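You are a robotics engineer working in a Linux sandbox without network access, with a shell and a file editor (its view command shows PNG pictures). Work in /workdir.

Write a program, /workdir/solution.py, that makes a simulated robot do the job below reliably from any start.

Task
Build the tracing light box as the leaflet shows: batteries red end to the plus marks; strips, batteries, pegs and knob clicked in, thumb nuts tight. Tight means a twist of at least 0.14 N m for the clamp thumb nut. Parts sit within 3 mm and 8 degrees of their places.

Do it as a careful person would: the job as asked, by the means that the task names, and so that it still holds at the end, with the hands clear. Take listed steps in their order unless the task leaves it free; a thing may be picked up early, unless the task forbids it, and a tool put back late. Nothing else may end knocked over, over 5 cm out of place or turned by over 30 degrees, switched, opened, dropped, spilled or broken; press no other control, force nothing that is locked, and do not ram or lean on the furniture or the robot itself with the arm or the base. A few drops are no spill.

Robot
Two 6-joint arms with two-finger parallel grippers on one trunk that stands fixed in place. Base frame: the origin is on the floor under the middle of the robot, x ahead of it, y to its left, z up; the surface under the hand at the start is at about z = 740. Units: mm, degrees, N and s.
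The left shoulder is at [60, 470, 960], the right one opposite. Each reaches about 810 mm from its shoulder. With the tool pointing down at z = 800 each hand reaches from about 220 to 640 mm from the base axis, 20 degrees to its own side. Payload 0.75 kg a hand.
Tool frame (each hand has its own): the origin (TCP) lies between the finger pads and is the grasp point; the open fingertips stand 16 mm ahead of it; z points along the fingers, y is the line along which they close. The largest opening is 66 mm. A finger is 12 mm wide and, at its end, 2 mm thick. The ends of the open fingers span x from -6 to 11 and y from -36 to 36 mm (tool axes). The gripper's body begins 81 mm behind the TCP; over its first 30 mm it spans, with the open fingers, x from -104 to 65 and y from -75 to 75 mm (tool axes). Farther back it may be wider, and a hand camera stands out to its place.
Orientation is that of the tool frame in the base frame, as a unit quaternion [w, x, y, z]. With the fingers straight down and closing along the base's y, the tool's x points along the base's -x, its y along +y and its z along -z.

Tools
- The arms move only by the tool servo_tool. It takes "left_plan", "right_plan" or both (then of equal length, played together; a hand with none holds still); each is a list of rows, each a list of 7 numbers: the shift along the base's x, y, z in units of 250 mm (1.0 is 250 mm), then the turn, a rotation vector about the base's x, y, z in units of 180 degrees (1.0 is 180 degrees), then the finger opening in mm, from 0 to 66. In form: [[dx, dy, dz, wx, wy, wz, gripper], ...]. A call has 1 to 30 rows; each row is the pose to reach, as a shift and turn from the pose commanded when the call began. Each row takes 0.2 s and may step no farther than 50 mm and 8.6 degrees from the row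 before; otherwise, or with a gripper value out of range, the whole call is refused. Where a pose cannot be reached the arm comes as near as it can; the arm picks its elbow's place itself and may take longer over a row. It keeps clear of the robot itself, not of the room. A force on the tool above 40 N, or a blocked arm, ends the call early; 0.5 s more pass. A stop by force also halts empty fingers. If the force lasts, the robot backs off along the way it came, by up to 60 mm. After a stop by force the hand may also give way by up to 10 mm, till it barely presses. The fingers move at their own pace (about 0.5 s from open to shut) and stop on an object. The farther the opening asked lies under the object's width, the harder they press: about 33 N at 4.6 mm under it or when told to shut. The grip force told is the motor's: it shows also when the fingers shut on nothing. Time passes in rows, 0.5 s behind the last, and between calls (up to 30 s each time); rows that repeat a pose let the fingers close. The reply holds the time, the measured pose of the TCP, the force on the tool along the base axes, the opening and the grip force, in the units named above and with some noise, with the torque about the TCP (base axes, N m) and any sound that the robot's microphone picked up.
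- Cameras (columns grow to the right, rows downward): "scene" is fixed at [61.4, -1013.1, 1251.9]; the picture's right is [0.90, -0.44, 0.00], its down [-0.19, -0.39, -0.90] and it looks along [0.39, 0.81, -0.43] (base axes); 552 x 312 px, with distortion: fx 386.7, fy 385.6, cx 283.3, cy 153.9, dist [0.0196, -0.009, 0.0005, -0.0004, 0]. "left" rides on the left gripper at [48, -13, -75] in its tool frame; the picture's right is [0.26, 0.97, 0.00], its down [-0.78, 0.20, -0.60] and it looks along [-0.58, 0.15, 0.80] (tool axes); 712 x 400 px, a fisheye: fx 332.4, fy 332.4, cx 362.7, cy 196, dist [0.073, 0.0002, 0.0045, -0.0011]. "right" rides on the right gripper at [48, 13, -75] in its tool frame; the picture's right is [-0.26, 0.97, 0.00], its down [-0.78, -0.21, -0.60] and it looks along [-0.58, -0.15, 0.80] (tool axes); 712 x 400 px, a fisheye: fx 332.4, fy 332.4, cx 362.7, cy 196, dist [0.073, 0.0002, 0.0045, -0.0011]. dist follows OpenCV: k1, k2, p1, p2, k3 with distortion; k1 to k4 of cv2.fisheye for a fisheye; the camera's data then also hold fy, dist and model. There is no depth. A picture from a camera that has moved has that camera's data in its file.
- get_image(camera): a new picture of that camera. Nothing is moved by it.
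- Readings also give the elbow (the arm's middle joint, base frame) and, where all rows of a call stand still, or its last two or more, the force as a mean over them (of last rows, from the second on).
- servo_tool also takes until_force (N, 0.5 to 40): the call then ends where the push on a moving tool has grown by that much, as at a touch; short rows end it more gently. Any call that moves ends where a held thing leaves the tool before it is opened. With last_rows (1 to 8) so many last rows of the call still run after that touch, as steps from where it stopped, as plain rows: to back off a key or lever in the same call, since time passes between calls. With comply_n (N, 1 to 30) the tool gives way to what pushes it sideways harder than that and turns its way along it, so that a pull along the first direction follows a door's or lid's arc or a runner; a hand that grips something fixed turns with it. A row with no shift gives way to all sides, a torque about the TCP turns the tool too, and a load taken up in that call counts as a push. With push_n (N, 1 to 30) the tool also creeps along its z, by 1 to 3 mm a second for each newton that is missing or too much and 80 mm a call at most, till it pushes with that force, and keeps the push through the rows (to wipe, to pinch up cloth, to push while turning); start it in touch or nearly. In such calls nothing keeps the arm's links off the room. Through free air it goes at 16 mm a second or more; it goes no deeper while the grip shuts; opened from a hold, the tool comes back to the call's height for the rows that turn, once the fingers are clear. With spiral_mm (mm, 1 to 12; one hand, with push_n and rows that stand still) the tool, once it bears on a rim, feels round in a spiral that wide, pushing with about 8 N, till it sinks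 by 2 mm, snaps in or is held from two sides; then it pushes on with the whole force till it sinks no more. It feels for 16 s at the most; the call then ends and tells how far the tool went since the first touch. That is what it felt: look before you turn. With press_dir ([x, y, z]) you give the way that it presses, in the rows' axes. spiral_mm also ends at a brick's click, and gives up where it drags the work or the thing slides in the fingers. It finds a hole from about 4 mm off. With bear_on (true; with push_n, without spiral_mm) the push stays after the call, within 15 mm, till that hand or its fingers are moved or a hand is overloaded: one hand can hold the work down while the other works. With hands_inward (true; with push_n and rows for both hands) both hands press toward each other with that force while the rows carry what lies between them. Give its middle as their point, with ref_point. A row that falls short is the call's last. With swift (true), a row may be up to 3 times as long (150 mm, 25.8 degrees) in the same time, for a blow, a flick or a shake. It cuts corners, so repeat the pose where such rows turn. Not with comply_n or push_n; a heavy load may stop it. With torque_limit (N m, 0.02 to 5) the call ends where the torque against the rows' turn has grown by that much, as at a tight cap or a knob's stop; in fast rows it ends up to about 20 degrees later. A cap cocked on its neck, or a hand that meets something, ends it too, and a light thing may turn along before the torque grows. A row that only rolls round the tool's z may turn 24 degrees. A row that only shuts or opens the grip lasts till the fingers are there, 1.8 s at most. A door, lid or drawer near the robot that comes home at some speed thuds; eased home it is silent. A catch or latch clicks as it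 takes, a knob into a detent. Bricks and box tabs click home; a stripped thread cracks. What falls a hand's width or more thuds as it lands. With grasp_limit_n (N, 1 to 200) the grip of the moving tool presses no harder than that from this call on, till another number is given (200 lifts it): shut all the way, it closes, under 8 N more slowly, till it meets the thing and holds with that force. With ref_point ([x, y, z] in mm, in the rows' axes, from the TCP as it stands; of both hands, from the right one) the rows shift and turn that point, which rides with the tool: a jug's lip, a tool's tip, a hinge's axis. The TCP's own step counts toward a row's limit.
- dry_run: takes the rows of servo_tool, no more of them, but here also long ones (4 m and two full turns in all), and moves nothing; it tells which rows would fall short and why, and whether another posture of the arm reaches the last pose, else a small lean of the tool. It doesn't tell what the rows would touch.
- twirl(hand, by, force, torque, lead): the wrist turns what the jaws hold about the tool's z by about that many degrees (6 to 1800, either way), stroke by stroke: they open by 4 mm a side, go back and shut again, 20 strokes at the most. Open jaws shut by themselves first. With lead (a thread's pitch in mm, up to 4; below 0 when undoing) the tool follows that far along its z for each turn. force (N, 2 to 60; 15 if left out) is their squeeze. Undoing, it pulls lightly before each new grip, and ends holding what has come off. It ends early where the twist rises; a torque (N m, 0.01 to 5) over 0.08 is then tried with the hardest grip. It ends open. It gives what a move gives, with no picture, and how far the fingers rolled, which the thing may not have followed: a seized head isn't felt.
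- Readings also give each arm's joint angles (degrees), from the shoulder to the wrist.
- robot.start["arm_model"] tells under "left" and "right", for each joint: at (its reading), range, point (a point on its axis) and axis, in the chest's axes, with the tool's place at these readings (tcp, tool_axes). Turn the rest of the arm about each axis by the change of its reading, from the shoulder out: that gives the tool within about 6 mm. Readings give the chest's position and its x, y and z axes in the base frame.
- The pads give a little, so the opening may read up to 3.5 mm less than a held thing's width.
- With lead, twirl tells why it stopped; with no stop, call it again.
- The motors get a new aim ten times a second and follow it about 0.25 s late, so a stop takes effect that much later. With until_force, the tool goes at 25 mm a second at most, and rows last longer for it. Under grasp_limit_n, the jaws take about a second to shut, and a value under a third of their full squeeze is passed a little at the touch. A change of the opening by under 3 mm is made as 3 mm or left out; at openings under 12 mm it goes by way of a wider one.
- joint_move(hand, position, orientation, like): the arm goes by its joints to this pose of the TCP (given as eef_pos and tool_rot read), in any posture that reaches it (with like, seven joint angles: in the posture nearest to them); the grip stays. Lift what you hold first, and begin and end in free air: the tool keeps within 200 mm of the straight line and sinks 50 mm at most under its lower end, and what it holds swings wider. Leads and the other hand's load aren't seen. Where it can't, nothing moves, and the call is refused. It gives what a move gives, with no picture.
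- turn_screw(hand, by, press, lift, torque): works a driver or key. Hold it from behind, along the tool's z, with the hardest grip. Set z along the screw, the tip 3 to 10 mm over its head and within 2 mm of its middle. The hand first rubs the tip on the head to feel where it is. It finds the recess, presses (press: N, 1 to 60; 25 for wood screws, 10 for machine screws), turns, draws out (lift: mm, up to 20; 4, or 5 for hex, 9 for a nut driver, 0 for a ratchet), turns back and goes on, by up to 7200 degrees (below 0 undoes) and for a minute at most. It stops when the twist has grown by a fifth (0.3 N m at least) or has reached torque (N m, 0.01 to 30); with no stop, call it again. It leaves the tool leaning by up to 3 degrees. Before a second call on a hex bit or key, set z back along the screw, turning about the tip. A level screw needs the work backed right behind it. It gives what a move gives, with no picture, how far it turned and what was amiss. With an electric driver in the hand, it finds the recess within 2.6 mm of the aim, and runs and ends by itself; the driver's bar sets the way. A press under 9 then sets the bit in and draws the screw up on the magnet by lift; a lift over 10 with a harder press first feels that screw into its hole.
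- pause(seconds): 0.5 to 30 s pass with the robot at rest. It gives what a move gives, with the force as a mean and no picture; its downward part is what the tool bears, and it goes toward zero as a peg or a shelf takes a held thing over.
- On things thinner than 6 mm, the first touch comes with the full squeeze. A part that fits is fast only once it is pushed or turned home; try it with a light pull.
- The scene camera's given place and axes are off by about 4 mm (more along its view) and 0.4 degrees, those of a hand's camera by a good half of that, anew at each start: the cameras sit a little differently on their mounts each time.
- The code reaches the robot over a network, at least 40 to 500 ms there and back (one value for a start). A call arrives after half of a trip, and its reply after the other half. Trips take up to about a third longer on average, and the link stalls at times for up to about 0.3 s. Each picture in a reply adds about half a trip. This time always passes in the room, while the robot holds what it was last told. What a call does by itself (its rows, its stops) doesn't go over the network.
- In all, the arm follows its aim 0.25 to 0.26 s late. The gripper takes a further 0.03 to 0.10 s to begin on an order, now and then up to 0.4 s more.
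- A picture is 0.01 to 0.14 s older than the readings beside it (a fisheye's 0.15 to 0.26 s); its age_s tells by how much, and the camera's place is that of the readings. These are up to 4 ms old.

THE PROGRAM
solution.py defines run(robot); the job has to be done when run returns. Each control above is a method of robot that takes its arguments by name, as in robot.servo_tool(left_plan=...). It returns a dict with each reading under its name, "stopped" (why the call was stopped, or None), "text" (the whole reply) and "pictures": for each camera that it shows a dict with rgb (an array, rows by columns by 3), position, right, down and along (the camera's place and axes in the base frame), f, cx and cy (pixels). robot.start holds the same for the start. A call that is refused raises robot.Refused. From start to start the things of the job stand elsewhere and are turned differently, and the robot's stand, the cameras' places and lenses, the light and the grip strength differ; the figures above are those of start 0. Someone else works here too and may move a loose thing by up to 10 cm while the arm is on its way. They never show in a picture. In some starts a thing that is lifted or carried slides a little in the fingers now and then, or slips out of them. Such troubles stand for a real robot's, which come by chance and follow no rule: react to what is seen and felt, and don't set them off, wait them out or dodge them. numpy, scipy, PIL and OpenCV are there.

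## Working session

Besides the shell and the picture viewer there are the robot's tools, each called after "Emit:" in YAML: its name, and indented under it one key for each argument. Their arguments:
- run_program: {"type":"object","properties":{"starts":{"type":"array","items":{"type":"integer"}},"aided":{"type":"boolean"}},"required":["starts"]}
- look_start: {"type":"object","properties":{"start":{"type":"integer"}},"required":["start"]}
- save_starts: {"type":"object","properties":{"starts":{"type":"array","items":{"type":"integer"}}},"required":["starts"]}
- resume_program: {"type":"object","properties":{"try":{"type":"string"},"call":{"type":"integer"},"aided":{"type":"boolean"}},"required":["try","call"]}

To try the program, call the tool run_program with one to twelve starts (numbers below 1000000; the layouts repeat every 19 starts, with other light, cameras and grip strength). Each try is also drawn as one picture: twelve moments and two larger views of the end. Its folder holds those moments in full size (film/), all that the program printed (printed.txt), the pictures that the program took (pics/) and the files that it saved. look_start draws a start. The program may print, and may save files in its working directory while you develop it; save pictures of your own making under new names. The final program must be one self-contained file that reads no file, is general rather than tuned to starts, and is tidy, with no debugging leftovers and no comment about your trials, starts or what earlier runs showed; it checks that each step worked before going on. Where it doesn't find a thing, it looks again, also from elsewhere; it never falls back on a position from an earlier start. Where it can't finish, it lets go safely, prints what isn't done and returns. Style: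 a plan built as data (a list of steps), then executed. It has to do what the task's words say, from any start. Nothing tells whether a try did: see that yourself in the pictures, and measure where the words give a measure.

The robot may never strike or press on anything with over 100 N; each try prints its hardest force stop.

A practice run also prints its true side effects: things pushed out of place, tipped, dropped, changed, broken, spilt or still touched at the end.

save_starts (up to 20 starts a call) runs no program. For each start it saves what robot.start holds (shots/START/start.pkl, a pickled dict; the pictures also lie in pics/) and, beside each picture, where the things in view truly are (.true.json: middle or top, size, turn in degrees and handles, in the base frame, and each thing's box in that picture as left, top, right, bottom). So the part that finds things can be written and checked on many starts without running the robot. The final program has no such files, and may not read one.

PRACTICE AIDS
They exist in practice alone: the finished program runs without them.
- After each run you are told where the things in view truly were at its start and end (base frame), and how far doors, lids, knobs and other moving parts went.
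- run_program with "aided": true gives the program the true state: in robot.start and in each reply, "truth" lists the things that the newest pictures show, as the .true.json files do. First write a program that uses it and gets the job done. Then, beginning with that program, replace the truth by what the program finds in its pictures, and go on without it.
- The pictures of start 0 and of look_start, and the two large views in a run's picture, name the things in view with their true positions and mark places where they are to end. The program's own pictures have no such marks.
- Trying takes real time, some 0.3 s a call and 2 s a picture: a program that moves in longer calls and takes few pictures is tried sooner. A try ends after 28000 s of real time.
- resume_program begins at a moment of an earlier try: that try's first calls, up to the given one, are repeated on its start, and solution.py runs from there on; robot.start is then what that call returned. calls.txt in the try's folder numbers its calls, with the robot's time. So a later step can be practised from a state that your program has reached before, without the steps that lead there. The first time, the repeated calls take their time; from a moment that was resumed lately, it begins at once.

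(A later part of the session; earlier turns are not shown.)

```bash
cd /workdir; cat src/d_see.py src/e_things.py
```

```text
# ----------------------------------------------------------------------------------------------
# Pictures, and fitting shapes to the edges in them
# ----------------------------------------------------------------------------------------------

class Picture:
    """One fisheye picture. self.pose is the camera's pose as best known."""

    def __init__(self, data):
        self.rgb = np.asarray(data["rgb"])
        self.image = cv2.GaussianBlur(self.rgb.astype(np.float32), (0, 0), 0.7)
        self.focal = np.array([data["f"], data.get("fy", data["f"])], float)
        self.centre = np.array([data["cx"], data["cy"]], float)
        self.lens = np.array(data["dist"], float)
        u, _, v = np.linalg.svd(np.column_stack([data["right"], data["down"], data["along"]]))
        self.told = pose(data["position"], u @ v)
        self.pose = self.told
        self.free = np.ones(self.rgb.shape[:2], bool)
        self.paints = None

    def _bend(self, theta):
        t, k = theta * theta, self.lens
        return 1 + t * (k[0] + t * (k[1] + t * (k[2] + t * k[3])))

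    def pixel(self, q):
        """Pixels of points given in the camera's frame."""
        r = np.hypot(q[..., 0], q[..., 1]) + 1e-12
        theta = np.minimum(np.arctan2(r, q[..., 2]), 1.7)
        return q[..., :2] * (theta * self._bend(theta) / r)[..., None] * self.focal + self.centre

    def project(self, points):
        return self.pixel((np.asarray(points, float) - self.pose[:3, 3]) @ self.pose[:3, :3])

    def rays(self, pixels):
        m = (np.asarray(pixels, float) - self.centre) / self.focal
        theta = r = np.linalg.norm(m, axis=-1) + 1e-12
        for _ in range(6):
            theta = r / self._bend(theta)
        return np.concatenate([m * (np.sin(theta) / r)[..., None], np.cos(theta)[..., None]], -1) @ self.pose[:3, :3].T

    def on_level(self, pixels, height):
        rays = self.rays(pixels)
        return self.pose[:3, 3] + rays * ((height - self.pose[2, 3]) / np.minimum(rays[..., 2], -1e-3))[..., None]

    def shows(self, pixels, border=2):
        """Whether the pixels lie in the picture and not on the hand's own fingers."""
        rows, columns = self.free.shape
        u, v = np.round(pixels[..., 0]).astype(int), np.round(pixels[..., 1]).astype(int)
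        inside = (u >= border) & (u < columns - border) & (v >= border) & (v < rows - border)
        return inside & self.free[np.clip(v, 0, rows - 1), np.clip(u, 0, columns - 1)]

    def colours(self, pixels):
        pixels = np.asarray(pixels, np.float32)
        if not pixels.size:
            return np.zeros(pixels.shape[:-1] + (3,))
        grid = pixels.reshape(len(pixels), -1, 2)
        found = cv2.remap(self.image, grid[..., 0], grid[..., 1], cv2.INTER_CUBIC, borderMode=cv2.BORDER_REPLICATE)
        return found.reshape(pixels.shape[:-1] + (3,))


class Edges:
    """Points on the visible edges of one body of a scene, and the edges found near each in a picture."""

    PEAKS = 4

    def __init__(self, picture, bodies, index, reach, lines=None, spacing=4):
        self.picture = picture
        shape, T = bodies[index]
        scene, eye = Scene(bodies), picture.pose[:3, 3]
        solid, scaled, tangent = shape.edges(apply(inv(T), eye))
        local = shape.points(solid, scaled)
        if lines is not None:
            local, tangent = np.vstack([local, lines[0]]), np.vstack([tangent, lines[1]])
            solid, scaled = np.r_[solid, np.full(len(lines[0]), -1)], np.vstack([scaled, lines[0]])
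        points = apply(T, local)
        pixels = picture.project(points)
        keep = np.flatnonzero(picture.shows(pixels))
        run = picture.project(points[keep] + 0.2 * tangent[keep] @ T[:3, :3].T) - pixels[keep]
        normal = unit(run)[:, ::-1] * (1, -1)
        cell = np.c_[pixels[keep] // spacing, solid[keep], np.round(normal * 1.5)].astype(np.int64)
        first = np.unique(cell @ (1, 1000, 10 ** 6, 10 ** 10, 10 ** 11), return_index=True)[1]
        keep, normal = keep[first], normal[first]
        points, pixels, solid = points[keep], pixels[keep], solid[keep]
        line = solid < 0
        distance = np.linalg.norm(points - eye, axis=1)
        sides = []
        for side in (-1, 1):
            depth, hit, facing = scene.cast(eye, picture.rays(pixels + side * normal * np.where(line, 3, 1.3)[:, None]))
            sides.append((depth, hit, *scene.looks(hit, facing)))
        (_, hit0, paint0, colour0), (_, hit1, paint1, colour1) = sides
        own = solid + scene.first[index]
        hidden = scene.cast(eye, unit(points - eye))[0] < distance - 0.6
        change = colour1 - colour0
        strong = np.linalg.norm(change, axis=1) > 28
        shiny = (paint0 == PAINT["steel"]) | (paint1 == PAINT["steel"])
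        step_edge = ((hit0 == own) | (hit1 == own)) & strong & ~shiny
        good = ~hidden & np.where(line, (paint0 == PAINT["mat"]) & (paint1 == PAINT["mat"]), step_edge)
        self.local, self.solid, self.scaled = local[keep][good], solid[good], scaled[keep][good]
        self.pixels, self.normal, self.line = pixels[good], normal[good], line[good]
        self.crease = (paint0 == paint1)[good] & ~self.line
        self._search(colour0[good], colour1[good], reach)

    def _search(self, before, after, reach):
        steps = np.arange(-reach - 3, reach + 3.01, 0.5)
        pixels = self.pixels[:, None] + steps[:, None] * self.normal[:, None]
        seen = self.picture.colours(pixels)
        change = seen[:, 7:-3] - seen[:, 3:-7]
        size = np.linalg.norm(change, axis=2)
        level = seen[:, 5:-5].mean(2) + 25
        along = np.einsum("nsc,nc->ns", change, unit(after - before))
        hue = [np.linalg.norm(chroma(found) - chroma(wanted)[:, None], axis=2)
               for found, wanted in ((seen[:, :-10], before), (seen[:, 10:], after))]
        tinted = np.linalg.norm(chroma(after) - chroma(before), axis=1) > 0.15
        turned = tinted[:, None] & (np.einsum("nsc,nc->ns", chroma(seen[:, 10:]) - chroma(seen[:, :-10]),
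                                              unit(chroma(after) - chroma(before))) > 0.08)
        response = np.where(turned | self.crease[:, None], size, np.maximum(along, 0))
        quality = np.minimum(response / level / 0.22, 1) * np.exp(-(hue[0] ** 2 + hue[1] ** 2) / 0.1)
        quality[self.crease] *= 0.6
        grey = seen.mean(2)
        ridge = grey[:, 5:-5] - (grey[:, :-10] + grey[:, 10:]) / 2
        lopsided = np.abs(grey[:, :-10] - grey[:, 10:])
        response[self.line] = ridge[self.line]
        quality[self.line] = (np.clip((ridge - 0.5 * lopsided) / level / 0.035, 0, 1)
                              * np.exp(-(hue[0] ** 2 + hue[1] ** 2) / 0.05))[self.line]
        quality *= self.picture.shows(pixels[:, 5:-5])
        left, middle, right = response[:, :-2], response[:, 1:-1], response[:, 2:]
        wide = ndimage.maximum_filter1d(response, 7, axis=1)[:, 1:-1]
        score = np.where(middle >= wide, quality[:, 1:-1], 0)
        offset = steps[6:-6] + 0.25 * np.clip((left - right) / np.minimum(left - 2 * middle + right, -1e-6), -1, 1)
        best = np.argsort(-score, axis=1)[:, :self.PEAKS]
        self.offset, self.quality = np.take_along_axis(offset, best, 1), np.take_along_axis(score, best, 1)

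    def across(self, T):
        """How far across the edge each point moves when the body has the pose T."""
        return ((self.picture.project(apply(T, self.local)) - self.pixels) * self.normal).sum(1)

    def slopes(self, T):
        here = self.across(T)
        return np.column_stack([(self.across(moved(T, 0.01 * e)) - here) / 0.01 for e in np.eye(6)])


def chroma(rgb):
    return (rgb + 12) / (rgb + 12).sum(-1, keepdims=True) * np.sqrt(3)


def settle(slopes, offset, quality, stiffness, pull, starts, scales):
    """From each start, the step that best lays the points on found edges; the best of them, with its information."""
    x = starts
    for scale in scales:
        miss = offset - (x @ slopes.T)[..., None]
        like = quality * np.exp(-0.5 * (miss / scale) ** 2)
        share = like / (like.sum(2, keepdims=True) + 0.15)
        weight = share.sum(2) / (scale ** 2 * 3)
        aim = (share * offset).sum(2) / (scale ** 2 * 3)
        information = (slopes.T * weight[:, None]) @ slopes
        x = np.linalg.solve(information + stiffness, (aim @ slopes + stiffness @ pull)[..., None])[..., 0]
    miss = offset - (x @ slopes.T)[..., None]
    like = (quality * np.exp(-0.5 * (miss / max(scales[-1], 0.9)) ** 2)).max(2)
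    best = np.argmax(like.sum(1) - 0.5 * np.einsum("ki,ij,kj->k", x - pull, stiffness, x - pull))
    return x[best], information[best], like[best]


@dataclass
class Fit:
    pose: np.ndarray
    match: float
    count: int
    information: np.ndarray
    edges: list = field(default_factory=list)


def fit_body(views, shape, guess, spread, reaches=(10, 4), lines=None, tries=24):
    """Fits a shape to views, each a picture with the other bodies in it. spread: the guess's 6 x 6 covariance."""
    stiffness, T = np.linalg.inv(spread), guess
    chance = np.random.default_rng(0)
    fit = Fit(guess, 0.0, 0, np.zeros((6, 6)))
    for n, reach in enumerate(reaches):
        found = [Edges(picture, [(shape, T)] + others, 0, reach, lines, 4 if reach < 12 else 7)
                 for picture, others in views]
        if sum(len(e.local) for e in found) < 8:
            return Fit(guess, 0.0, 0, np.zeros((6, 6)))
        starts = np.zeros((1, 6))
        if n == 0:
            starts = np.vstack([starts, chance.multivariate_normal(np.zeros(6), spread, tries)])
        scales = np.r_[np.geomspace(max(reach / 3, 1.2), 1.0, 6), 0.7, 0.6]
        step, information, like = settle(np.vstack([e.slopes(T) for e in found]), np.vstack([e.offset for e in found]),
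                                         np.vstack([e.quality for e in found]), stiffness, gap(T, guess), starts, scales)
        T = moved(T, step)
        fit = Fit(T, float(like.mean()), len(like), information, found)
    return fit
# ----------------------------------------------------------------------------------------------
# The kit. All places are in the board's frame: on the mat, under the middle of the four studs
# ----------------------------------------------------------------------------------------------

TABLE_LEVEL = -9.0
MAT_X, MAT_Y = (-225, 105), (-410, 330)
STUDS = [(70, -78), (70, 78), (-70, -78), (-70, 78)]
HOLDERS_X, HOLDERS_Y, SHAFT_X = (-26, 4, 34, 64), -135, -59
POCKETS_Y = (-58, -29, 0, 29, 58)
RACK_X, RACK_HOLES = -185, (-56, 0, 56)
RACK = 2    # which of the board's solids it is
WALL_TOP, STUD_TOP = 29.6, 47.5
BOTH = (-1, 1)


def board_solids():
    parts = [block(MAT_X, MAT_Y, (-2, 0), "mat"), block(MAT_X, MAT_Y, (TABLE_LEVEL, -2), "wood"),
             block(span(RACK_X, 20), (-75, 75), (0, 8.8), "wood"),
             block((-80, 80), (-175, 90), (0, 10), "wood"), block((-60, 60), (-82, 82), (9, 10.3), "white"),
             rod(SHAFT_X, HOLDERS_Y, (10, 16), 8, "alloy"), rod(SHAFT_X, HOLDERS_Y, (16, 26), 3, "steel")]
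    parts += [rod(RACK_X, y, (8.3, 8.85), 3.4, "hole") for y in RACK_HOLES]
    parts += [rod(x, y, (WALL_TOP, STUD_TOP), 2.8, "steel") for x, y in STUDS]
    for s in BOTH:
        parts += [block((s * 60, s * 80), (-90, 90), (10, WALL_TOP), "wood"),
                  block((-60, 60), (s * 82, s * 90), (10, WALL_TOP), "wood"),
                  block(span(10.3, 100), span(225 + s * 50, 9.8), (0, 7.5), "wood")]
        parts += [block(span(x, 25.3), span(225 + s * 60, 9.5), (0, 7.5), "wood") for x in (-180, -120)]
        for y in POCKETS_Y:
            parts += [block((s * 49, s * 53), span(y, 18.6), (10, 18.6), "black")]
            parts += [block((s * 38, s * 49), (y + t * 7, y + t * 9.3), (10, 17.8), "black") for t in BOTH]
        for y, t in ((-175.7, -1), (90.7, 1)):
            parts += [block((s * 80.7, s * 86.6), (y - t * 14, y + t * 5.9), (0, 7.7), "wood"),
                      block((s * 66.7, s * 80.7), (y, y + t * 5.9), (0, 7.7), "wood")]
        parts += [block(span(x + s * 9.5, 4.4), span(y + t * 18, 4.4), (0, 4.7), "wood")
                  for x in (-170, -95) for y in (-245, -340.3) for t in BOTH]
    for x in HOLDERS_X:
        parts += [block(span(x, 8), span(HOLDERS_Y, 54), (10, 13.4), "black"),
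                  block(span(x, 8), span(-169.4, 2), (10, 10.2), "red"),
                  block(span(x, 2), span(-169.4, 8), (10, 10.2), "red")]
        for s in BOTH:
            parts += [block(span(x, 12), (HOLDERS_Y + s * 26, HOLDERS_Y + s * 29), (10, 28), "steel")]
            parts += [block((x + t * 7.6, x + t * 10.3), span(HOLDERS_Y + s * 18, 5.6), (10, 20.9), "black") for t in BOTH]
    return parts


def grid_lines():
    marks = [(x, y, 0, 0, 1, 0) for x in np.arange(-210.2, 100, 50) for y in np.arange(-405, 315, 2.0)]
    marks += [(x, y, 0, 1, 0, 0) for y in np.arange(-390.2, 315, 50) for x in np.arange(-220, 100, 2.0)]
    return np.split(np.array(marks), 2, axis=1)


BOARD, GRID, HERE = Shape(board_solids()), grid_lines(), np.eye(4)
FITTINGS = Shape(BOARD.solids[2:], 50)
TABLE = Shape([block((-250, 600), (-900, 900), (TABLE_LEVEL - 30, TABLE_LEVEL), "table")], 50)


def level(points):
    """The height of the bare mat or table at these places."""
    x, y = np.moveaxis(np.asarray(points)[..., :2], -1, 0)
    return np.where((x > MAT_X[0]) & (x < MAT_X[1]) & (y > MAT_Y[0]) & (y < MAT_Y[1]), 0.0, TABLE_LEVEL)


@dataclass
class Kind:
    """A sort of part. Its frame has z up when it is built in; a battery's z points to its red end."""
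    shape: Shape
    paints: tuple         # those it is told by
    rests: list           # how it can lie: axes, and the turn about the vertical after which it looks the same
    pinches: list         # how it can be held: the line of the jaws, the width, the middle, and a cost
    twins: list           # the turns in its own frame that leave it as good as it was
    round: bool = False
    raised: float = 0.0   # by the blocks that it is laid out on
    pitch: float = 0.0    # of a row of like marks along its x
    sockets: tuple = ()   # places where it may stand upright in the rack


def drilled(x, y, zs, radius):
    return rod(x, y, (zs[0] - 0.02, zs[1] + 0.02), radius, "hole")


def bar(paint, ticks, holes):
    return Shape([block((-10, 10), (-90, 90), (-4, 4), paint)] + [drilled(0, y, (-4, 4), r) for y, r in holes]
                 + [block((-8, 8), span(y, 2), (3.9, 4.03), "white") for y in ticks])


def along(line, width, direction, offsets, cost_per_mm=0.0, cost=0.0):
    return [(line, width, direction * offset, cost + cost_per_mm * abs(offset)) for offset in offsets]


UP, SIDEWAYS, UPSIDE_DOWN, ROLLED = np.eye(3), rot(Y, 90), rot(X, 180), rot(X, 90)
HALF_TURNS, SPINS = [UP, rot(Z, 180)], [rot(Z, a) for a in np.arange(0, 360, 10)]
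PEG_SOCKETS = tuple((RACK_X, y, 14.7) for y in RACK_HOLES)
BAR_PINCHES = along(X, 20, Y, (0, -30, 30, -48, 48, -64, 64), 0.012)
KINDS = {
    "panel": Kind(Shape([block((-80, 80), (-90, 90), (-2, 2), "white")]
                        + [block((-24.8, 24.8), (s * 80, s * 90), (2, 14), "grey") for s in BOTH]
                        + [drilled(x, y, (-2, 2), 3.5) for x, y in STUDS]),
                  ("white", "grey"), [(UP, 180)], [(Y, 10, np.array([0, s * 85, 7]), 0) for s in BOTH], HALF_TURNS, raised=7.5),
    "scale bar": Kind(bar("white", [], [(-78, 3.55), (78, 3.55)]), ("white",), [(UP, 180)], BAR_PINCHES, HALF_TURNS, raised=7.5),
    "peg bar": Kind(bar("black", (-58, -20, 20, 58), [(-78, 3.55), (78, 3.55), (-40, 3.3), (0, 3.3), (40, 3.3)]),
                    ("black",), [(UP, 180)], BAR_PINCHES, HALF_TURNS, raised=7.5),
    "battery": Kind(Shape([rod(0, 0, (-24.8, 11.2), 6.9, "blue"), rod(0, 0, (11.2, 24), 6.95, "red")]),
                    ("blue", "red"), [(SIDEWAYS, 360)], along(X, 14, Z, (0, -10, 10, -18, 18), 0.15), SPINS, True),
    "strip": Kind(Shape([block((-47.8, 47.8), (-5.85, 5.85), (-6.3, 6.2), "alloy"), block((-43, 43), (-5.2, 5.2), (6, 6.3), "white")]
                        + [block(span(x, 5), (-2.5, 2.5), (6, 6.5), "led") for x in np.arange(-35, 36, 10)]),
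                  ("white", "led"), [(UP, 180), (ROLLED, 360), (UPSIDE_DOWN, 180)],
                  along(Y, 12, X, (0, -20, 20), 0.1) + along(Z, 13, X, (0, -25, 25), 0.02), HALF_TURNS, pitch=10),
    "nut": Kind(Shape([rod(0, 0, (-3.5, 6.4), 10.3, "brass"), rod(0, 0, (-6.4, -3.5), 7, "brass"), drilled(0, 0, (-6.4, 6.4), 3.1)]),
                ("brass",), [(UP, 0), (SIDEWAYS, 360), (UPSIDE_DOWN, 0)], along(X, 20.6, Z, (1.5,)) + along(Z, 13, Z, (0,)), SPINS, True),
    "round peg": Kind(Shape([rod(0, 0, (-5.9, 5.9), 5.9, "orange"), rod(0, 0, (-12.5, -5.9), 2.8, "orange")]),
                      ("orange",), [(SIDEWAYS, 360), (UPSIDE_DOWN, 0)], along(X, 12, Z, (0,)) + along(X, 6, Z, (-9.5,), cost=3),
                      SPINS, True, sockets=PEG_SOCKETS),
    "flat peg": Kind(Shape([block((-3.5, 3.5), (-8.8, 8.8), (-5.9, 5.9), "orange"), block((-2.6, 2.6), (-2.9, 2.9), (-12.7, -5.9), "orange")]),
                     ("orange",), [(SIDEWAYS, 360), (ROLLED, 360), (UPSIDE_DOWN, 180), (rot(X, 49), 360)],
                     along(Y, 18, Z, (0,)) + along(X, 7, Z, (0,)) + along(Y, 6, Z, (-9.5,), cost=3) + along(X, 5.5, Z, (-9.5,), cost=3),
                     HALF_TURNS, sockets=PEG_SOCKETS),
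    "knob": Kind(Shape([rod(0, 0, (-8, 8), 10.8, "black"), drilled(0, 0, (-8, 3), 3.4)]),
                 ("black",), [(UP, 0), (UPSIDE_DOWN, 0), (SIDEWAYS, 360)],
                 along(X, 22, Z, (0,)) + along(Z, 16, Z, (0,), cost=0.5), SPINS, True),
}


@dataclass(eq=False)
class Thing:
    name: str
    pose: np.ndarray
    worth: float      # how sure the pictures are of it
    built_in: bool = False
    clicked: bool = False
    setbacks: int = 0           # how often it could not be taken
    balks: int = 0              # how often it would not go home from its guides
    ambiguous: bool = False     # whether the pictures would also allow it to lie another way up
    laid: list = field(default_factory=list)    # how it has been laid down so far

    @property
    def kind(self):
        return KINDS[self.name]

    @property
    def shape(self):
        return self.kind.shape
```

```bash
cd /workdir; cat src/f_rig.py src/g_arm.py
```

```text
# ----------------------------------------------------------------------------------------------
# What is known of the robot's errors and of its place at the board
# ----------------------------------------------------------------------------------------------

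class Calibration:
    """A Kalman filter. For each arm: joint offsets, joint play and camera mount; then the base's pose."""

    OFFSET = np.array([1.0, 1.0, 1.0, 2.2, 2.2, 2.2])
    PLAY = np.array([0.08, 0.05, 0.05, 0.15, 0.12, 0.15])
    MOUNT = np.array([2.0, 2.0, 2.0, 0.2, 0.2, 0.2])
    BASE = np.array([40.0, 40.0, 8.0, 0.05, 0.05, 5.0])
    FIRST = dict(left=0, right=18)

    def __init__(self):
        self.base = pose((0, 0, -749))
        self.state = np.zeros(42)
        self.spread = np.diag(np.r_[np.tile(np.r_[self.OFFSET, self.PLAY, self.MOUNT], 2), self.BASE] ** 2)

    def offsets(self, side, state=None):
        own = (self.state if state is None else state)[self.FIRST[side]:]
        return own[:6] + own[6:12]

    def mount(self, side, state=None):
        return moved(camera_mount(side), (self.state if state is None else state)[self.FIRST[side] + 12:][:6])

    def base_pose(self, state=None):
        return moved(HERE, (self.state if state is None else state)[36:]) @ self.base

    def tool(self, side, joints, told, state=None):
        """The tool's pose at the board, from its joint angles and its pose as told."""
        bent = links(side, joints + self.offsets(side, state))[0] @ inv(links(side, joints)[0])
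        return self.base_pose(state) @ bent @ told

    def camera(self, side, joints, told, state=None):
        return self.tool(side, joints, told, state) @ self.mount(side, state)

    def board_slopes(self, side, joints, told):
        """How the board seems to step in a picture for a change of each entry of the state."""
        here = self.camera(side, joints, told)
        slopes = np.zeros((6, 42))
        for k in np.r_[self.FIRST[side]:self.FIRST[side] + 18, 36:42]:
            there = self.camera(side, joints, told, self.state + 1e-3 * np.eye(42)[k])
            slopes[:, k] = gap(HERE, here @ inv(there)) / 1e-3
        return slopes

    def learn(self, slopes, step, information):
        """Takes in a step that was fitted with this filter's own spread as its prior."""
        gain = self.spread @ slopes.T
        prior = slopes @ gain
        self.state = self.state + gain @ np.linalg.solve(prior, step)
        self.spread = self.spread - gain @ np.linalg.solve(np.eye(6) + information @ prior, information) @ gain.T
        self.spread = (self.spread + self.spread.T) / 2

    def arm_moved(self, side, change):
        """The play in the joints is the less known the farther they have turned."""
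        own = self.FIRST[side] + 6 + np.arange(6)
        kept = np.ones(42)
        kept[own] = np.exp(-(np.abs(change) + 0.2 * np.abs(change).max()) / 8)
        self.state *= kept
        self.spread *= np.outer(kept, kept)
        self.spread[own, own] += self.PLAY ** 2 * (1 - kept[own] ** 2)

    def board_moved(self, by, degrees):
        self.spread[36:, 36:] += np.diag(np.array([by, by, 0, 0, 0, degrees]) ** 2)


def is_mat(rgb):
    r, g, b = np.moveaxis(rgb, -1, 0)
    return (g > 1.1 * r + 3) & (g > 1.02 * b) & (g > 45)


def rough_board(pictures):
    """The board's pose in the pictures' frame to a few centimetres, from where they show the green mat."""
    cell, size = 6, 260
    votes, seen = np.zeros((size, size), np.float32), np.zeros((size, size), np.float32)
    centre = np.mean([p.pose[:2, 3] for p in pictures], 0)
    ground = np.dstack([*np.meshgrid(*[(np.arange(size) - size / 2) * cell] * 2), np.zeros((size, size))])
    ground[..., :2] += centre
    for picture in pictures:
        pixels = picture.project(ground)
        shown = picture.shows(pixels) & (np.linalg.norm(ground - picture.pose[:3, 3], axis=2) < 2.5 * picture.pose[2, 3])
        votes += shown * np.where(is_mat(picture.colours(pixels)), 1.0, -0.6)
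        seen += shown
    best = (0.0, None)
    for yaw in range(-24, 25, 3):
        x, y, _ = np.moveaxis((ground - np.r_[centre, 0])[50:-50, 50:-50] @ rot(Z, yaw), -1, 0)
        mat = (x > MAT_X[0]) & (x < MAT_X[1]) & (y > MAT_Y[0]) & (y < MAT_Y[1])
        template = (mat & ~((np.abs(x) < 85) & (y > -180) & (y < 95))).astype(np.float32)
        _, score, _, at = cv2.minMaxLoc(cv2.matchTemplate(votes / np.maximum(seen, 1), template, cv2.TM_CCORR))
        if score > best[0]:
            best = score, pose(np.r_[centre + (np.array(at) - 50) * cell, 0], rot(Z, yaw))
    return best[1] if best[0] > 300 else None


def finger_step(picture, mount, opening, spread):
    """The step of the camera's mount that lays the fingers' edges on those in the picture, with its information."""
    along = [np.linspace(0.04, 0.85, 22), np.linspace(0.2, 0.8, 8), np.linspace(0.04, 0.85, 22)]
    points = np.vstack([a + (b - a) * u[:, None] for (a, b), u in zip(FINGER_EDGES, along)])
    runs = np.repeat(unit(FINGER_EDGES[:, 1] - FINGER_EDGES[:, 0]), [len(u) for u in along], axis=0)
    ahead, inner = (np.vstack(both_fingers(p, opening)) for p in (points + 0.3 * runs, np.tile((3, 3, 3), (len(points), 1))))
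    points = np.vstack(both_fingers(points, opening))
    step, information = np.zeros(6), np.zeros((6, 6))
    for reach in (18, 9, 4, 2):
        def pixels_at(where, change):
            return picture.pixel(apply(inv(moved(mount, step + change)), where))
        pixels = pixels_at(points, 0)
        normal = unit(pixels_at(ahead, 0) - pixels)[:, ::-1] * (1, -1)
        normal *= np.sign(((pixels - pixels_at(inner, 0)) * normal).sum(1))[:, None]
        steps = np.arange(-reach - 2, reach + 2.1, 0.25)
        grey = picture.colours(pixels[:, None] + steps[:, None] * normal[:, None]).mean(2).clip(1) + 60
        rise = np.log(grey[:, 8:] / grey[:, :-8]) * (grey[:, :-8] < 190)
        near = np.exp(-0.5 * ((np.arange(rise.shape[1]) - rise.argmax(1)[:, None]) / 5) ** 2)
        share = near * np.maximum(grey[:, 8:] - grey[:, :-8], 0) ** 2
        offset = (share * steps[4:-4]).sum(1) / (share.sum(1) + 1e-9)
        slopes = np.column_stack([((pixels_at(points, 0.01 * e) - pixels) * normal).sum(1) / 0.01 for e in np.eye(6)])
        change, information, like = settle(slopes, offset[:, None], 1.0 * (rise.max(1) > 0.2)[:, None], np.linalg.inv(spread),
                                           -step, np.zeros((1, 6)), np.geomspace(reach / 1.5, 0.8, 6))
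        step = step + change
    return (step, information) if like.mean() > 0.55 else None
# ----------------------------------------------------------------------------------------------
# Moving a soft arm
# ----------------------------------------------------------------------------------------------

STIFFNESS = np.array([3700.0, 3900.0, 3600.0, 1000.0, 1000.0, 1000.0])   # N mm for a degree
ROW_UNITS = np.array([250, 250, 250, 180, 180, 180])
REACH, LEAST_PITCH, OPEN, EMPTY = 603.0, 6.0, 66.0, 2.0


def give(side, joints):
    """By how many degrees each joint sags under the arm's weight, and how far friction holds it back."""
    tool, elbow, wrist, axes = links(side, joints)
    hand = wrist + 100 * tool[:3, 2]

    def torque(joint, pivot, at):
        return axes[joint] @ np.cross(at - pivot, -Z)
    sag = np.array([0, 0.00245 * torque(1, shoulder(side), hand), 0.0019 * torque(2, elbow, hand),
                    0.005 * torque(3, wrist, hand), 0.005 * torque(4, wrist, hand), 0])
    return sag, np.array([0.31, 0.12, 0.26, 0.15, 0.12, 0.15]) + np.array([0, 0.5, 0.25, 0.2, 0.2, 0]) * np.abs(sag)


def eased(count):
    u = np.arange(1, count + 1) / count
    return u * u * (3 - 2 * u)


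class Arm:
    """One arm. Poses are those of the tool at the board; joint angles are as the arm reads them."""

    def __init__(self, robot, calibration, side):
        self.robot, self.calibration, self.side = robot, calibration, side
        self.joints, self.command, self.anchored, self.held, self.hold = None, None, False, None, None
        self.shunned = {}    # for a kind of part, the added cost of grips that have failed
        self.clicked = False
        self.take(robot.start)
        self.jaws = min(OPEN, round(self.opening))

    def take(self, reply):
        def read(name):
            return reply[f"{self.side}_{name}"]
        joints = np.delete(np.array(read("joint angles"), float), 2)
        if self.joints is not None:
            self.calibration.arm_moved(self.side, joints - self.joints)
        self.joints, self.opening, self.reply = joints, read("opening"), reply
        self.told = pose(read("eef_pos"), Rotation.from_quat(np.roll(read("tool_rot"), -1)).as_matrix())
        self.wrench = np.r_[read("contact_force"), read("ft_torque")]
        self.listen(reply)

    def listen(self, reply):
        sounds = " ".join(line for line in reply["text"].splitlines() if "heard" in line)
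        self.clicked |= "snap" in sounds or "click" in sounds

    @property
    def tool(self):
        return self.calibration.tool(self.side, self.joints, self.told)

    def tool_at(self, joints):
        return self.calibration.base_pose() @ links(self.side, joints + self.calibration.offsets(self.side))[0]

    def leeway(self, tools):
        """For tool poses: the joint angles, and the mm or degrees that they leave to the nearest limit."""
        offsets = self.calibration.offsets(self.side)
        joints, stretch = postures(self.side, inv(self.calibration.base_pose()) @ tools)
        joints = joints - offsets
        spare = np.minimum(joints - JOINT_LOW, JOINT_HIGH - joints).min(-1)
        return joints, np.minimum(np.minimum(spare, joints[..., 4] - LEAST_PITCH), np.minimum(REACH - stretch, 1.5 * (joints[..., 2] - 20)))

    def solve(self, tool, spare=4.0):
        """The joint angles for a tool pose, or None where the arm cannot take it."""
        joints, leeway = self.leeway(tool)
        return joints if leeway > spare else None

    def exact_joints(self):
        """The joint angles, more finely than they are read."""
        slopes = jacobian(self.side, self.joints)[:3, :3]
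        miss = self.told[:3, 3] - links(self.side, self.joints)[0][:3, 3]
        return self.joints + np.r_[np.linalg.solve(slopes.T @ slopes + 4 * np.eye(3), slopes.T @ miss), 0, 0, 0]

    def bend(self, joints, force, at=None):
        """How far the motors' aim must lie beyond these angles for the tool to press with a force at a point."""
        torque = np.cross(np.zeros(3) if at is None else at - self.tool_at(joints)[:3, 3], force)
        to_base = self.calibration.base_pose()[:3, :3]
        return np.r_[np.degrees(np.asarray(force, float) @ to_base), torque @ to_base] @ jacobian(self.side, joints) / STIFFNESS

    def aim(self, joints, way=0):
        """What the motors must be told for the arm to come to these angles, each joint moving its way."""
        sag, band = give(self.side, joints)
        return joints - sag + way * band

    def anchor(self):
        """Gives the motors a known aim at which the arm stays where it is."""
        self.command = self.aim(self.exact_joints())
        tool = links(self.side, self.command)[0]
        try:
            self.take(self.robot.joint_move(hand=self.side, position=tool[:3, 3].tolist(),
                                            orientation=np.roll(Rotation.from_matrix(tool[:3, :3]).as_quat(), 1).tolist(),
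                                            like=np.insert(self.command, 2, 0).tolist()))
            self.anchored = True
        except self.robot.Refused:
            self.anchored = False

    def send(self, aims, jaws=None, **options):
        """Plays aims for the motors, a row each or more; tells whether they all ran."""
        jaws = np.broadcast_to(self.jaws if jaws is None else jaws, len(aims))
        rows, last = [], self.command
        for aim, width in zip(aims, jaws):
            step = gap(links(self.side, last)[0], links(self.side, aim)[0])
            count = int(max(norm(step[:3]) / 44, norm(step[3:]) / 7.8) / (3 if options.get("swift") else 1)) + 1
            rows += [(last + (aim - last) * (k + 1) / count, float(width)) for k in range(count)]
            last = aim
        for first in range(0, len(rows), 30):
            part, start = rows[first:first + 30], links(self.side, self.command)[0]
            plan = [(gap(start, links(self.side, aim)[0]) / ROW_UNITS).tolist() + [width] for aim, width in part]
            self.take(self.robot.servo_tool(**{self.side + "_plan": plan}, **options))
            self.command, self.jaws = part[-1]
            halted = self.reply["stopped"] or "out of reach" in self.reply["text"]
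            if halted:
                self.anchor()
            if self.held and self.jaws == 0 and self.opening < EMPTY:
                raise Trouble(f"the {self.held.name} slipped out of the fingers")
            if halted:
                return False
        return True

    def leading(self, path, start):
        """The aims that take the arm along a path of joint angles, and the way in which each joint arrives."""
        aims, last, way = [], start, np.zeros(6)
        for joints in path:
            moving = np.abs(joints - last) > 0.025
            way, last = np.where(moving, np.sign(joints - last), way), np.where(moving, joints, last)
            aims.append(self.aim(joints, way))
        return aims, way

    def follow(self, path, jaws=None, **options):
        """Goes along a path of joint angles and comes to rest at its end; tells whether nothing stopped it."""
        aims, way = self.leading(path, self.exact_joints())
        return self.send(aims + [aims[-1]] * 2 + [self.aim(path[-1], 0.3 * way)], jaws, **options)

    def sweep(self, corners, speed=30.0):
        """Joint angles along straight lines in joint space, about speed mm a row, easing in and out."""
        corners = np.array([self.exact_joints(), *corners])
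        lengths = [max(norm(jacobian(self.side, (a + b) / 2)[:3] @ (b - a)), 4 * np.abs(b - a).max(), 1e-6)
                   for a, b in zip(corners, corners[1:])]
        marks = np.r_[0, np.cumsum(lengths)]
        at = eased(int(marks[-1] / speed) + 2) * marks[-1]
        return np.column_stack([np.interp(at, marks, column) for column in corners.T])

    def line(self, start, end, count):
        """Joint angles along a straight line of the tool; None where that leaves the arm's reach."""
        path = [self.solve(moved(start, gap(start, end) * u), -3.5) for u in eased(count)]
        return None if any(joints is None for joints in path) else np.array(path)

    def glide(self, end, speed=8.0, jaws=None):
        """Moves the tool in a straight line, about speed mm a row."""
        step = gap(self.tool, end)
        path = self.line(self.tool, end, int(max(norm(step[:3]), 2.5 * norm(step[3:])) / speed) + 2)
        if path is None:
            raise Trouble("a place is out of reach")
        return self.follow(path, jaws)

    def miss(self, tool):
        """From the fingertips to where they are in this tool pose."""
        return apply(tool, TIP) - apply(self.tool, TIP)

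    def relax(self):
        """Lets the arm stop pressing on whatever it touches."""
        self.send([self.aim(self.exact_joints())] * 2)

    def rock(self, tool, radius, rows, force=0.0, at=None):
        """Circles the tool about a pose, in circles that die down, and presses down with a force at a point."""
        k = np.arange(1, rows + 1)
        radii = radius * np.minimum(np.minimum(4 * k / rows, 1), 2.4 * (1 - k / rows))
        circles = radii[:, None] * np.c_[np.cos(0.9 * k), np.sin(0.9 * k), 0 * k]
        path = self.leeway(np.array([shifted(tool, shift) for shift in circles]))[0]
        aims = self.leading(path, self.exact_joints())[0] + [self.aim(path[-1])] * 2
        return self.send(np.array(aims) + self.bend(path[-1], -force * Z, at=at))

    def set_jaws(self, width, **options):
        self.send([self.command] * 2, width, **options)
```

```bash
cd /workdir; cat src/i_find.py
```

```text
# ----------------------------------------------------------------------------------------------
# Finding the parts
# ----------------------------------------------------------------------------------------------

CELL = 2.0
MAP_X, MAP_Y = np.arange(-250, 290, CELL), np.arange(-640, 520, CELL)
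MAP = np.dstack(np.meshgrid(MAP_X, MAP_Y, indexing="ij"))
LEAFLET = Shape([block((-3, 0), (-210, 210), (0, 297), "white"), block((-1, 120), (-205, 205), (0, 60), "white")], 50)
LEAFLET_LEAN = 20


def ramp(value, zero, one):
    return np.clip((value - zero) / (one - zero), 0, 1)


def paint_images(picture):
    """For each paint, how much each pixel looks like it, from 0 to 1, judged against what lies around."""
    rgb = picture.image
    r, g, b = np.moveaxis(rgb, -1, 0)
    top = np.maximum(np.maximum(r, g), b) + 8
    ruddy, yellow = (r - g) / top, (g - b) / top
    rows, columns = top.shape
    pixels = np.dstack(np.meshgrid(np.arange(1.5, columns, 4), np.arange(1.5, rows, 4)))
    _, solid, normal = (scene := Scene([(BOARD, HERE)])).cast(picture.pose[:3, 3], picture.rays(pixels).reshape(-1, 3))
    behind = scene.looks(solid, normal)[0].reshape(pixels.shape[:2])

    def whole(small):
        return cv2.resize(small.astype(np.float32), (columns, rows))

    def table_mean(image):
        use = ((behind == PAINT["table"]) & picture.free[1::4, 1::4] & (np.abs(yellow[1::4, 1::4] - 0.15) < 0.17)).astype(np.float32)
        return whole(cv2.GaussianBlur(use * image[1::4, 1::4], (0, 0), 9) / (cv2.GaussianBlur(use, (0, 0), 9) + 1e-6))
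    mat, wood = whole(behind == PAINT["mat"]), whole(ndimage.binary_dilation(behind == PAINT["wood"]))
    table = whole(behind == PAINT["table"])
    warm = table * np.maximum(table_mean(ruddy + yellow), 0.07) + wood * (1 - table) * 0.3 + (1 - table) * (1 - wood) * 0.4
    least = np.maximum(0.16 + 0.16 * wood, table * (table_mean(ruddy) + 0.1))
    on_rack = ((solid == RACK) & (normal[:, 2] > 0.7)).reshape(behind.shape)
    bare = on_rack & picture.free[1::4, 1::4] & (ruddy[1::4, 1::4] > 0)
    if bare.sum() > 20:
        rack = whole(ndimage.binary_dilation(on_rack))
        warm += rack * (np.clip(np.quantile((ruddy + yellow)[1::4, 1::4][bare], 0.4), 0.07, 0.3) - warm)
        least += rack * (np.clip(np.median(ruddy[1::4, 1::4][bare]) + 0.08, 0.16, 0.32) - least)
    pale = ramp((ruddy + yellow) / warm, 0.75, 0.45) * ramp(ruddy, -0.11, -0.05)
    glare = mat * (1 - wood) * ramp(g, 205, 235) * ramp(ruddy, -0.04, 0)
    return dict(
        blue=ramp(yellow, -0.1, -0.2),
        red=ramp(ruddy, 0.3, 0.5) * ramp(yellow, 0.16, 0.08),
        orange=np.maximum(ramp(ruddy - least, 0, 0.09) * ramp(yellow, 0.08, 0.16) * ramp(yellow - ruddy, 0.16, 0.08),
                          mat * (1 - wood) * ramp(r, 244, 252) * ramp(ruddy, 0.08, 0.14) * ramp(yellow, 0.4, 0.33)),
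        brass=np.maximum(ramp(yellow - 0.1 * (1 - mat), 0.17, 0.28) * ramp(yellow - ruddy, 0.06, 0.16), 0.6 * glare),
        black=ramp(top, 165, 120) * ramp(np.maximum(np.abs(ruddy), np.abs(ruddy + yellow)), 0.2, 0.1) * ramp(ruddy, -0.15, -0.09),
        led=ramp(yellow - table * table_mean(yellow), 0.04, 0.12) * ramp(ruddy, 0.14, 0.08) * ramp(ruddy, -0.1, -0.05) * ramp(g, 120, 160),
        white=pale * ramp(top, 115, 160), grey=pale * ramp(top, 60, 90))


def likeness(picture, paints, pixels):
    """How much the picture looks like any of these paints at the pixels."""
    if picture.paints is None:
        picture.paints = {name: (255 * image).astype(np.uint8) for name, image in paint_images(picture).items()}
    grid = np.asarray(pixels, np.float32).reshape(len(pixels), -1, 2)
    found = [cv2.remap(picture.paints[name], grid[..., 0], grid[..., 1], cv2.INTER_LINEAR) for name in paints]
    return np.max(found, axis=0).reshape(pixels.shape[:-1]) / 255


def height_map(bodies):
    """The level of the broad surfaces of these bodies over the map's cells."""
    scene, heights = Scene(bodies), np.full(MAP.shape[:2], TABLE_LEVEL, np.float32)
    for middle, reach in zip(scene.middle, scene.extent):
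        if min(reach[:2]) > 8:
            under = np.ix_(np.abs(MAP_X - middle[0]) <= reach[0], np.abs(MAP_Y - middle[1]) <= reach[1])
            heights[under] = np.maximum(heights[under], middle[2] + reach[2])
    return heights


HEIGHTS = height_map([(BOARD, HERE)])


def paint_map(pictures, paints, heights):
    """How much each cell of the map, at these heights, looks like the paints, and whether it was seen."""
    ground = np.dstack([MAP, heights])
    total, weight = np.zeros(heights.shape), np.zeros(heights.shape)
    for picture in pictures:
        eye = picture.pose[:3, 3]
        near = tuple(slice(*np.searchsorted(axis, (at - 2 * eye[2], at + 2 * eye[2]))) for axis, at in zip((MAP_X, MAP_Y), eye))
        if ground[near].size:
            pixels, ray = picture.project(ground[near]), ground[near] - eye
            steep = picture.shows(pixels) * ramp(-unit(ray)[..., 2], 0.45, 0.95) ** 2 * (250 / np.linalg.norm(ray, axis=2)) ** 2
            total[near] += steep * likeness(picture, paints, pixels)
            weight[near] += steep
    return (total / np.maximum(weight, 1e-3)).astype(np.float32), (weight > 0.01).astype(np.float32)


def find_leaflet(pictures):
    """The pose of the leaflet's stand, by its lower edge."""
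    pale, seen = paint_map(pictures, ("grey",), np.full(MAP.shape[:2], TABLE_LEVEL))
    pale = (pale - 0.4) * seen * (MAP[..., 0] > MAT_X[1])
    grid, best = np.dstack(np.meshgrid(np.arange(-50, 51), np.arange(-120, 121), indexing="ij")) * CELL, (0, None)
    for yaw in range(-16, 17, 2):
        x, y = np.moveaxis(grid @ rot(Z, yaw)[:2, :2], -1, 0)
        template = ((np.abs(y) < 208) & (np.abs(x) < 20)) * np.sign(x) - ((np.abs(np.abs(y) - 220) < 12) & (x > 0) & (x < 20))
        _, score, _, (j, i) = cv2.minMaxLoc(cv2.filter2D(pale, -1, template.astype(np.float32), borderType=cv2.BORDER_CONSTANT))
        if score > best[0]:
            best = score, pose((MAP_X[i], MAP_Y[j], TABLE_LEVEL), rot(Z, yaw) @ rot(Y, LEAFLET_LEAN))
    return best[1] if best[0] > 500 else None


def candidates(kind, pictures, heights, allowed):
    """Places and headings, best first, where the pictures show a patch of the kind's size and paints."""
    length, width, tall = np.ptp(kind.shape.skin @ kind.rests[0][0].T, axis=0)
    patch, seen = paint_map(pictures, [name for name in kind.paints if name != "grey"], heights + kind.raised + 0.7 * tall)
    half = int(np.hypot(length, width) / 2 / CELL) + 12
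    grid = np.dstack(np.meshgrid(*[np.arange(-half, half + 1) * CELL] * 2, indexing="ij"))
    responses, yaws = [], np.arange(0, 180, 6) if max(length, width) > 40 else np.arange(0, 180, 45)
    for yaw in yaws:
        out = (np.abs(grid @ rot(Z, yaw)[:2, :2]) - (length / 2, width / 2)).max(2)
        inner, ring = (cv2.filter2D(patch, -1, k) / np.maximum(cv2.filter2D(seen, -1, k), least) for mask, least in
                       ((out < -0.5, 0.7), ((out > 5) & (out < 15), 0.3)) for k in [(mask / mask.sum()).astype(np.float32)])
        responses.append(inner - 1.3 * ring)
    best = np.max(responses, axis=0) * allowed
    peaks = np.argwhere((best == ndimage.maximum_filter(best, 7)) & (best > 0.17))
    return [(np.r_[MAP[i, j], heights[i, j] + kind.raised], yaws[np.argmax([r[i, j] for r in responses])])
            for i, j in sorted(peaks, key=lambda peak: -best[tuple(peak)])]


def evidence(kind, T, views):
    """How well the colours in the views bear out a part at this pose (up to 1), and the shift that they suggest."""
    score, shift, weight = 0.0, np.zeros(3), 0.0
    for picture, others in views:
        outline = picture.project(apply(T, kind.shape.skin))
        scale = picture.focal[0] / norm(T[:3, 3] - picture.pose[:3, 3])
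        step = max(np.sqrt(cv2.contourArea(cv2.convexHull(outline.astype(np.float32))) / 350), 0.9)
        margin = int(max((7 if kind.shape.size < 20 else 4) * scale / step, 2))
        low = np.maximum(outline.min(0) - margin * step, 0)
        high = np.minimum(outline.max(0) + margin * step, picture.free.shape[::-1])
        if (high - low < 2 * step).any():
            continue
        pixels = np.dstack(np.meshgrid(np.arange(low[0], high[0], step), np.arange(low[1], high[1], step)))
        hull = np.zeros(pixels.shape[:2], np.uint8)
        cv2.fillConvexPoly(hull, cv2.convexHull(np.round((outline - low) / step).astype(np.int32)), 1)
        pixels = pixels[(cv2.dilate(hull, np.ones((2 * margin + 1,) * 2, np.uint8)) > 0) & picture.shows(pixels)]
        scene = Scene([(kind.shape, T)] + others)
        _, solid, normal = scene.cast(picture.pose[:3, 3], picture.rays(pixels))
        paint, own = scene.looks(solid, normal)[0], (solid >= 0) & (solid < scene.first[1])
        painted = np.isin(paint, [PAINT[name] for name in kind.paints])
        counted = own & (painted | (normal[:, 2] > 0.7) & (paint == PAINT["alloy"]))
        if counted.sum() > 10:
            inside = likeness(picture, kind.paints, pixels)
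            for name in {"blue", "red"} & set(kind.paints):
                inside = np.where(paint == PAINT[name], likeness(picture, [name], pixels), inside)
            around = ~own & ~painted & ~np.isin(paint, (PAINT["alloy"], PAINT["hole"]))
            outside = likeness(picture, [name for name in kind.paints if name not in ("led", "grey")], pixels)
            sharp = counted.sum() * (step / scale) ** 2 * min(scale, 2.5) ** 2
            score += sharp * (inside[counted].sum() - 0.7 * outside[around].sum()) / counted.sum()
            share = np.where(own | around, outside, 0) + 1e-6
            middles = picture.on_level(np.array([pixels[own].mean(0), share @ pixels / share.sum()]), T[2, 3])
            shift += sharp * (middles[1] - middles[0])
            weight += sharp
    return score / max(weight, 1e-9), shift / max(weight, 1e-9)


def marked(kind, T, views):
    """How well the views show a small part's LEDs or hole where this pose has them, from -1 to 1; 0 if hidden."""
    shape = kind.shape
    marks = np.flatnonzero(np.isin(shape.paint, (PAINT["led"], PAINT["hole"])))
    if len(marks) == 0 or shape.size > 60:
        return 0.0
    leds = shape.paint[marks[0]] == PAINT["led"]
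    around = np.array([(np.cos(a), np.sin(a), 0) for a in np.arange(8) * np.pi / 4])
    votes = [0.0]
    for (picture, others), face in itertools.product(views, BOTH):
        eye = picture.pose[:3, 3]
        sharp = face * unit(eye - T[:3, 3]) @ T[:3, 2] * picture.focal[0] / norm(eye - T[:3, 3])
        if sharp < 0.3:
            continue
        height = (shape.high if face > 0 else shape.low)[2] * Z
        spots = shape.middle[marks] * (1, 1, 0) if leds else 1.6 * around
        points = apply(T, np.vstack([spots, spots + (5, 0, 0) if leds else 6.5 * around]) + height)
        depth = Scene([(shape, T)] + others).cast(eye, unit(points - eye))[0]
        pixels = picture.project(points)
        clear = (picture.shows(pixels) & (depth > np.linalg.norm(points - eye, axis=1) - 1.5)).reshape(2, -1).all(0)
        if clear.sum() >= 3:
            spot, side = picture.colours(pixels).reshape(2, -1, 3)[:, clear] + 10
            contrast = (np.median(side[:, 2] / side[:, 1] - spot[:, 2] / spot[:, 1]) / 0.05 if leds
                        else (1 - spot.mean() / side.mean()) / 0.1)
            there = abs(shape.middle[marks[0], 2] + face * shape.half[marks[0], 2] - height[2]) < 1
            votes.append((np.clip(contrast - 1, -1, 1) if there else np.clip(1 - contrast, -1, 0)) * min(sharp, 1))
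    return float(np.clip(max(votes) + min(votes), -1, 1))


def lying_spread(place, lift, lean, turn):
    return np.diag(np.array([place, place, lift, lean, lean, turn], float) ** 2)


def askew(kind, T):
    """By how many degrees a part is off the nearest of the ways in which it lies on a level surface."""
    if kind.round:
        return min(abs(angle(T[:3, 2], Z) - angle(s * axes[:, 2], Z)) for axes, _ in kind.rests for s in BOTH)
    return min(angle(T[2, :3], s * axes[2]) for axes, _ in kind.rests for s in BOTH)


def set_down(kind, place, axes):
    """The pose of a part with these axes that touches the mat at a place."""
    return pose(np.r_[place[:2], -(kind.shape.skin @ axes[2]).min()], axes)


def settled(kind, T):
    """The pose nearest to this one in which a part lies on the bare mat or table."""
    ups = np.array([T[:3, :3] @ (axes[2] @ twin) for axes, _ in kind.rests for twin in kind.twins])
    up = ups[ups[:, 2].argmax()]
    return shifted(set_down(kind, T[:3, 3], rot(np.cross(up, Z), angle(up, Z)) @ T[:3, :3]), level(T[:3, 3]) * Z)


def among_fittings(points):
    """Whether any of these points lies over or next to what stands on the board."""
    return Scene([(FITTINGS, HERE)]).distance(np.c_[points[:, :2], level(points) + 4], 5).min() < 2


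def on_flat_ground(kind, T):
    """Whether a part at this pose has nothing but level mat or table under it."""
    outline = apply(T, kind.shape.skin * 1.1)
    return not kind.raised and np.ptp(level(outline)) == 0 and not among_fittings(outline)


def worth_of(kind, fit, views):
    """How well the views bear out a fit. Glare has no edges; on the pale fittings, a strip needs its LEDs to be seen."""
    marks = marked(kind, fit.pose, views)
    return (evidence(kind, fit.pose, views)[0] + 0.6 * fit.match + 0.25 * marks - 0.003 * askew(kind, fit.pose)
            - 0.03 * (fit.pose[2, 2] < -0.7) - 0.3 * ramp(fit.match, 0.12, 0.03)
            - 0.55 * (kind.pitch and marks < 0.3 and among_fittings(fit.pose[None, :3, 3])))


def led_slip(kind, T, views):
    """By how many whole LEDs a strip lies farther along than this pose has it; None if the views show no row of them."""
    leds = kind.shape.middle[kind.shape.paint == PAINT["led"]]
    places = np.arange(-5, len(leds) + 5)
    spots = leds[0] + kind.pitch * places[:, None] * X
    points = apply(T, np.vstack([spots + way * kind.pitch / 2 * X for way in (0, -1, 1)]))
    votes, lit = np.zeros(len(places)), False
    for picture, others in views:
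        eye, pixels = picture.pose[:3, 3], picture.project(points)
        depth = Scene(others).cast(eye, unit(points - eye))[0]
        sharp = unit(eye - points) @ T[:3, 2] * picture.focal[0] / np.linalg.norm(points - eye, axis=1)
        clear = (picture.shows(pixels) & (depth > np.linalg.norm(points - eye, axis=1) - 1.5) & (sharp > 0.3)).reshape(3, -1).all(0)
        colours = picture.colours(pixels).reshape(3, -1, 3) + 10
        blue = colours[..., 2] / colours[..., 1]
        contrast = np.where(clear, np.minimum(blue[1], blue[2]) - blue[0], 0)
        usual = np.sort(contrast)[-3]
        if usual > 0.06:
            votes, lit = votes + clear * np.clip(3 * contrast / usual - 1, -1, 1), True
    slips = np.arange(-5, 6)
    scores = [votes[(places >= slip) & (places < slip + len(leds))].sum() - 0.3 * abs(slip) for slip in slips]
    return slips[np.argmax(scores)] if lit else None


def fit_part(kind, views, guess, spread, reaches, tries=40):
    """Fits a part. A strip may seem to fit farther along itself, so its LEDs are counted, or else its ends sought."""
    def farther(fit, by):
        return fit_body(views, kind.shape, fit.pose @ pose(by * kind.pitch * X), spread, (8, 3), None, 12)

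    def merit(fit):
        return fit.match + 0.6 * evidence(kind, fit.pose, views)[0]
    best = fit_body(views, kind.shape, guess, spread, reaches, None, tries)
    slip = led_slip(kind, best.pose, views) if kind.pitch else 0
    if slip is not None:
        return farther(best, slip) if slip else best
    for way in BOTH:
        for _ in range(5):
            other = farther(best, way)
            if merit(other) < merit(best) + 0.04:
                break
            best = other
    return best


def best_of(accounts):
    return max(accounts, key=lambda account: account[0])


def identify(kind, spot, yaw, views):
    """Accounts of a part lying near a spot, in the likeliest of the ways it can lie: the worth and the fit of each."""
    guesses, long = [], kind.shape.size > 20
    for rest, (axes, period) in enumerate(kind.rests):
        for turn in yaw + np.arange(0, max(period, 1), 180 if long else 30):
            lying = rot(Z, turn) @ axes
            points = kind.shape.skin @ lying.T
            T = pose(spot - np.r_[(points.min(0) + points.max(0))[:2] / 2, points[:, 2].min()], lying)
            score, shift = evidence(kind, T, views[:2])
            guess = score, T, rest
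            if not long:
                guess = max(guess, (evidence(kind, shifted(T, shift), views[:2])[0], shifted(T, shift), rest), key=lambda g: g[0])
            guesses.append(guess)
    for socket, turn in itertools.product(kind.sockets, (0,) if kind.round else range(0, 180, 20)):
        if norm((socket - spot)[:2]) < 12:
            guesses.append((evidence(kind, pose(socket, rot(Z, turn)), views[:2])[0], pose(socket, rot(Z, turn)), -1))
    guesses.sort(key=lambda guess: -guess[0])
    tried, accounts = [], []
    for score, T, rest in guesses:
        if tried and (score < max(0.1, guesses[0][0] - 0.3) or tried.count(rest) >= (2 if long else 3)):
            continue
        tried.append(rest)
        place, lift, lean = (0.6, 0.6, 1.5) if rest < 0 else (2, 0.8, 1.5) if on_flat_ground(kind, T) else (2, 4, 7)
        fit = fit_part(kind, views, T, lying_spread(place * (1 + long), lift, lean, 6 if long else 12), (10, 4), 24)
        accounts.append((worth_of(kind, fit, views) + 0.12 * (rest < 0), fit))
    return accounts


def best_views(pictures, point, size, others, count=3):
    """Those of the pictures that show most of what lies about a point."""
    around = point + size * np.array([(np.cos(a), np.sin(a), 0) for a in np.arange(8) * np.pi / 4] + [(0, 0, 0)])
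    merits = []
    for picture in pictures:
        ray = point - picture.pose[:3, 3]
        merits.append(picture.shows(picture.project(around)).mean() ** 2 * ramp(-unit(ray)[2], 0.1, 0.8) / norm(ray))
    return [(pictures[k], others) for k in np.argsort(merits)[::-1][:count] if merits[k] > 0.1 * max(merits)]


def search(wanted, pictures, bodies, heights, allowed):
    """The parts that the pictures show besides the given bodies; wanted: so many of each of some like kinds."""
    found, failures, total, like = [], 0, sum(wanted.values()), KINDS[next(iter(wanted))]
    for spot, yaw in candidates(like, pictures, heights, allowed):
        others = bodies + [(KINDS[name].shape, fit.pose) for _, name, fit in map(best_of, found)]
        if Scene(others).distance(spot + np.array([5 * Z, 11 * Z])).min() < 1.5:
            continue
        views = best_views(pictures, spot + (0, 0, 5), like.shape.size, others)
        accounts = [(worth, name, fit) for name in wanted for worth, fit in [best_of(identify(KINDS[name], spot, yaw, views))]]
        worth, name, fit = best_of(accounts)
        if worth > 0.62 and (Scene(others).distance(apply(fit.pose, KINDS[name].shape.skin)) < -1.2).mean() < 0.15 + 0.2 * bool(like.sockets):
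            found.append(accounts)
        else:
            failures += 1 if fit.match > 0.1 else 0.25
        if sum(best_of(accounts)[0] > 1.0 for accounts in found) >= total or len(found) + failures >= total + 7:
            break
    found = sorted(found, key=lambda accounts: -best_of(accounts)[0])[:total]
    names = [k for k, count in enumerate(wanted.values()) for _ in range(count)]
    choice = max(set(itertools.permutations(names, len(found))), key=lambda c: sum(a[k][0] for a, k in zip(found, c)))
    return [Thing(name, fit.pose, worth) for worth, name, fit in (accounts[k] for accounts, k in zip(found, choice))]
```

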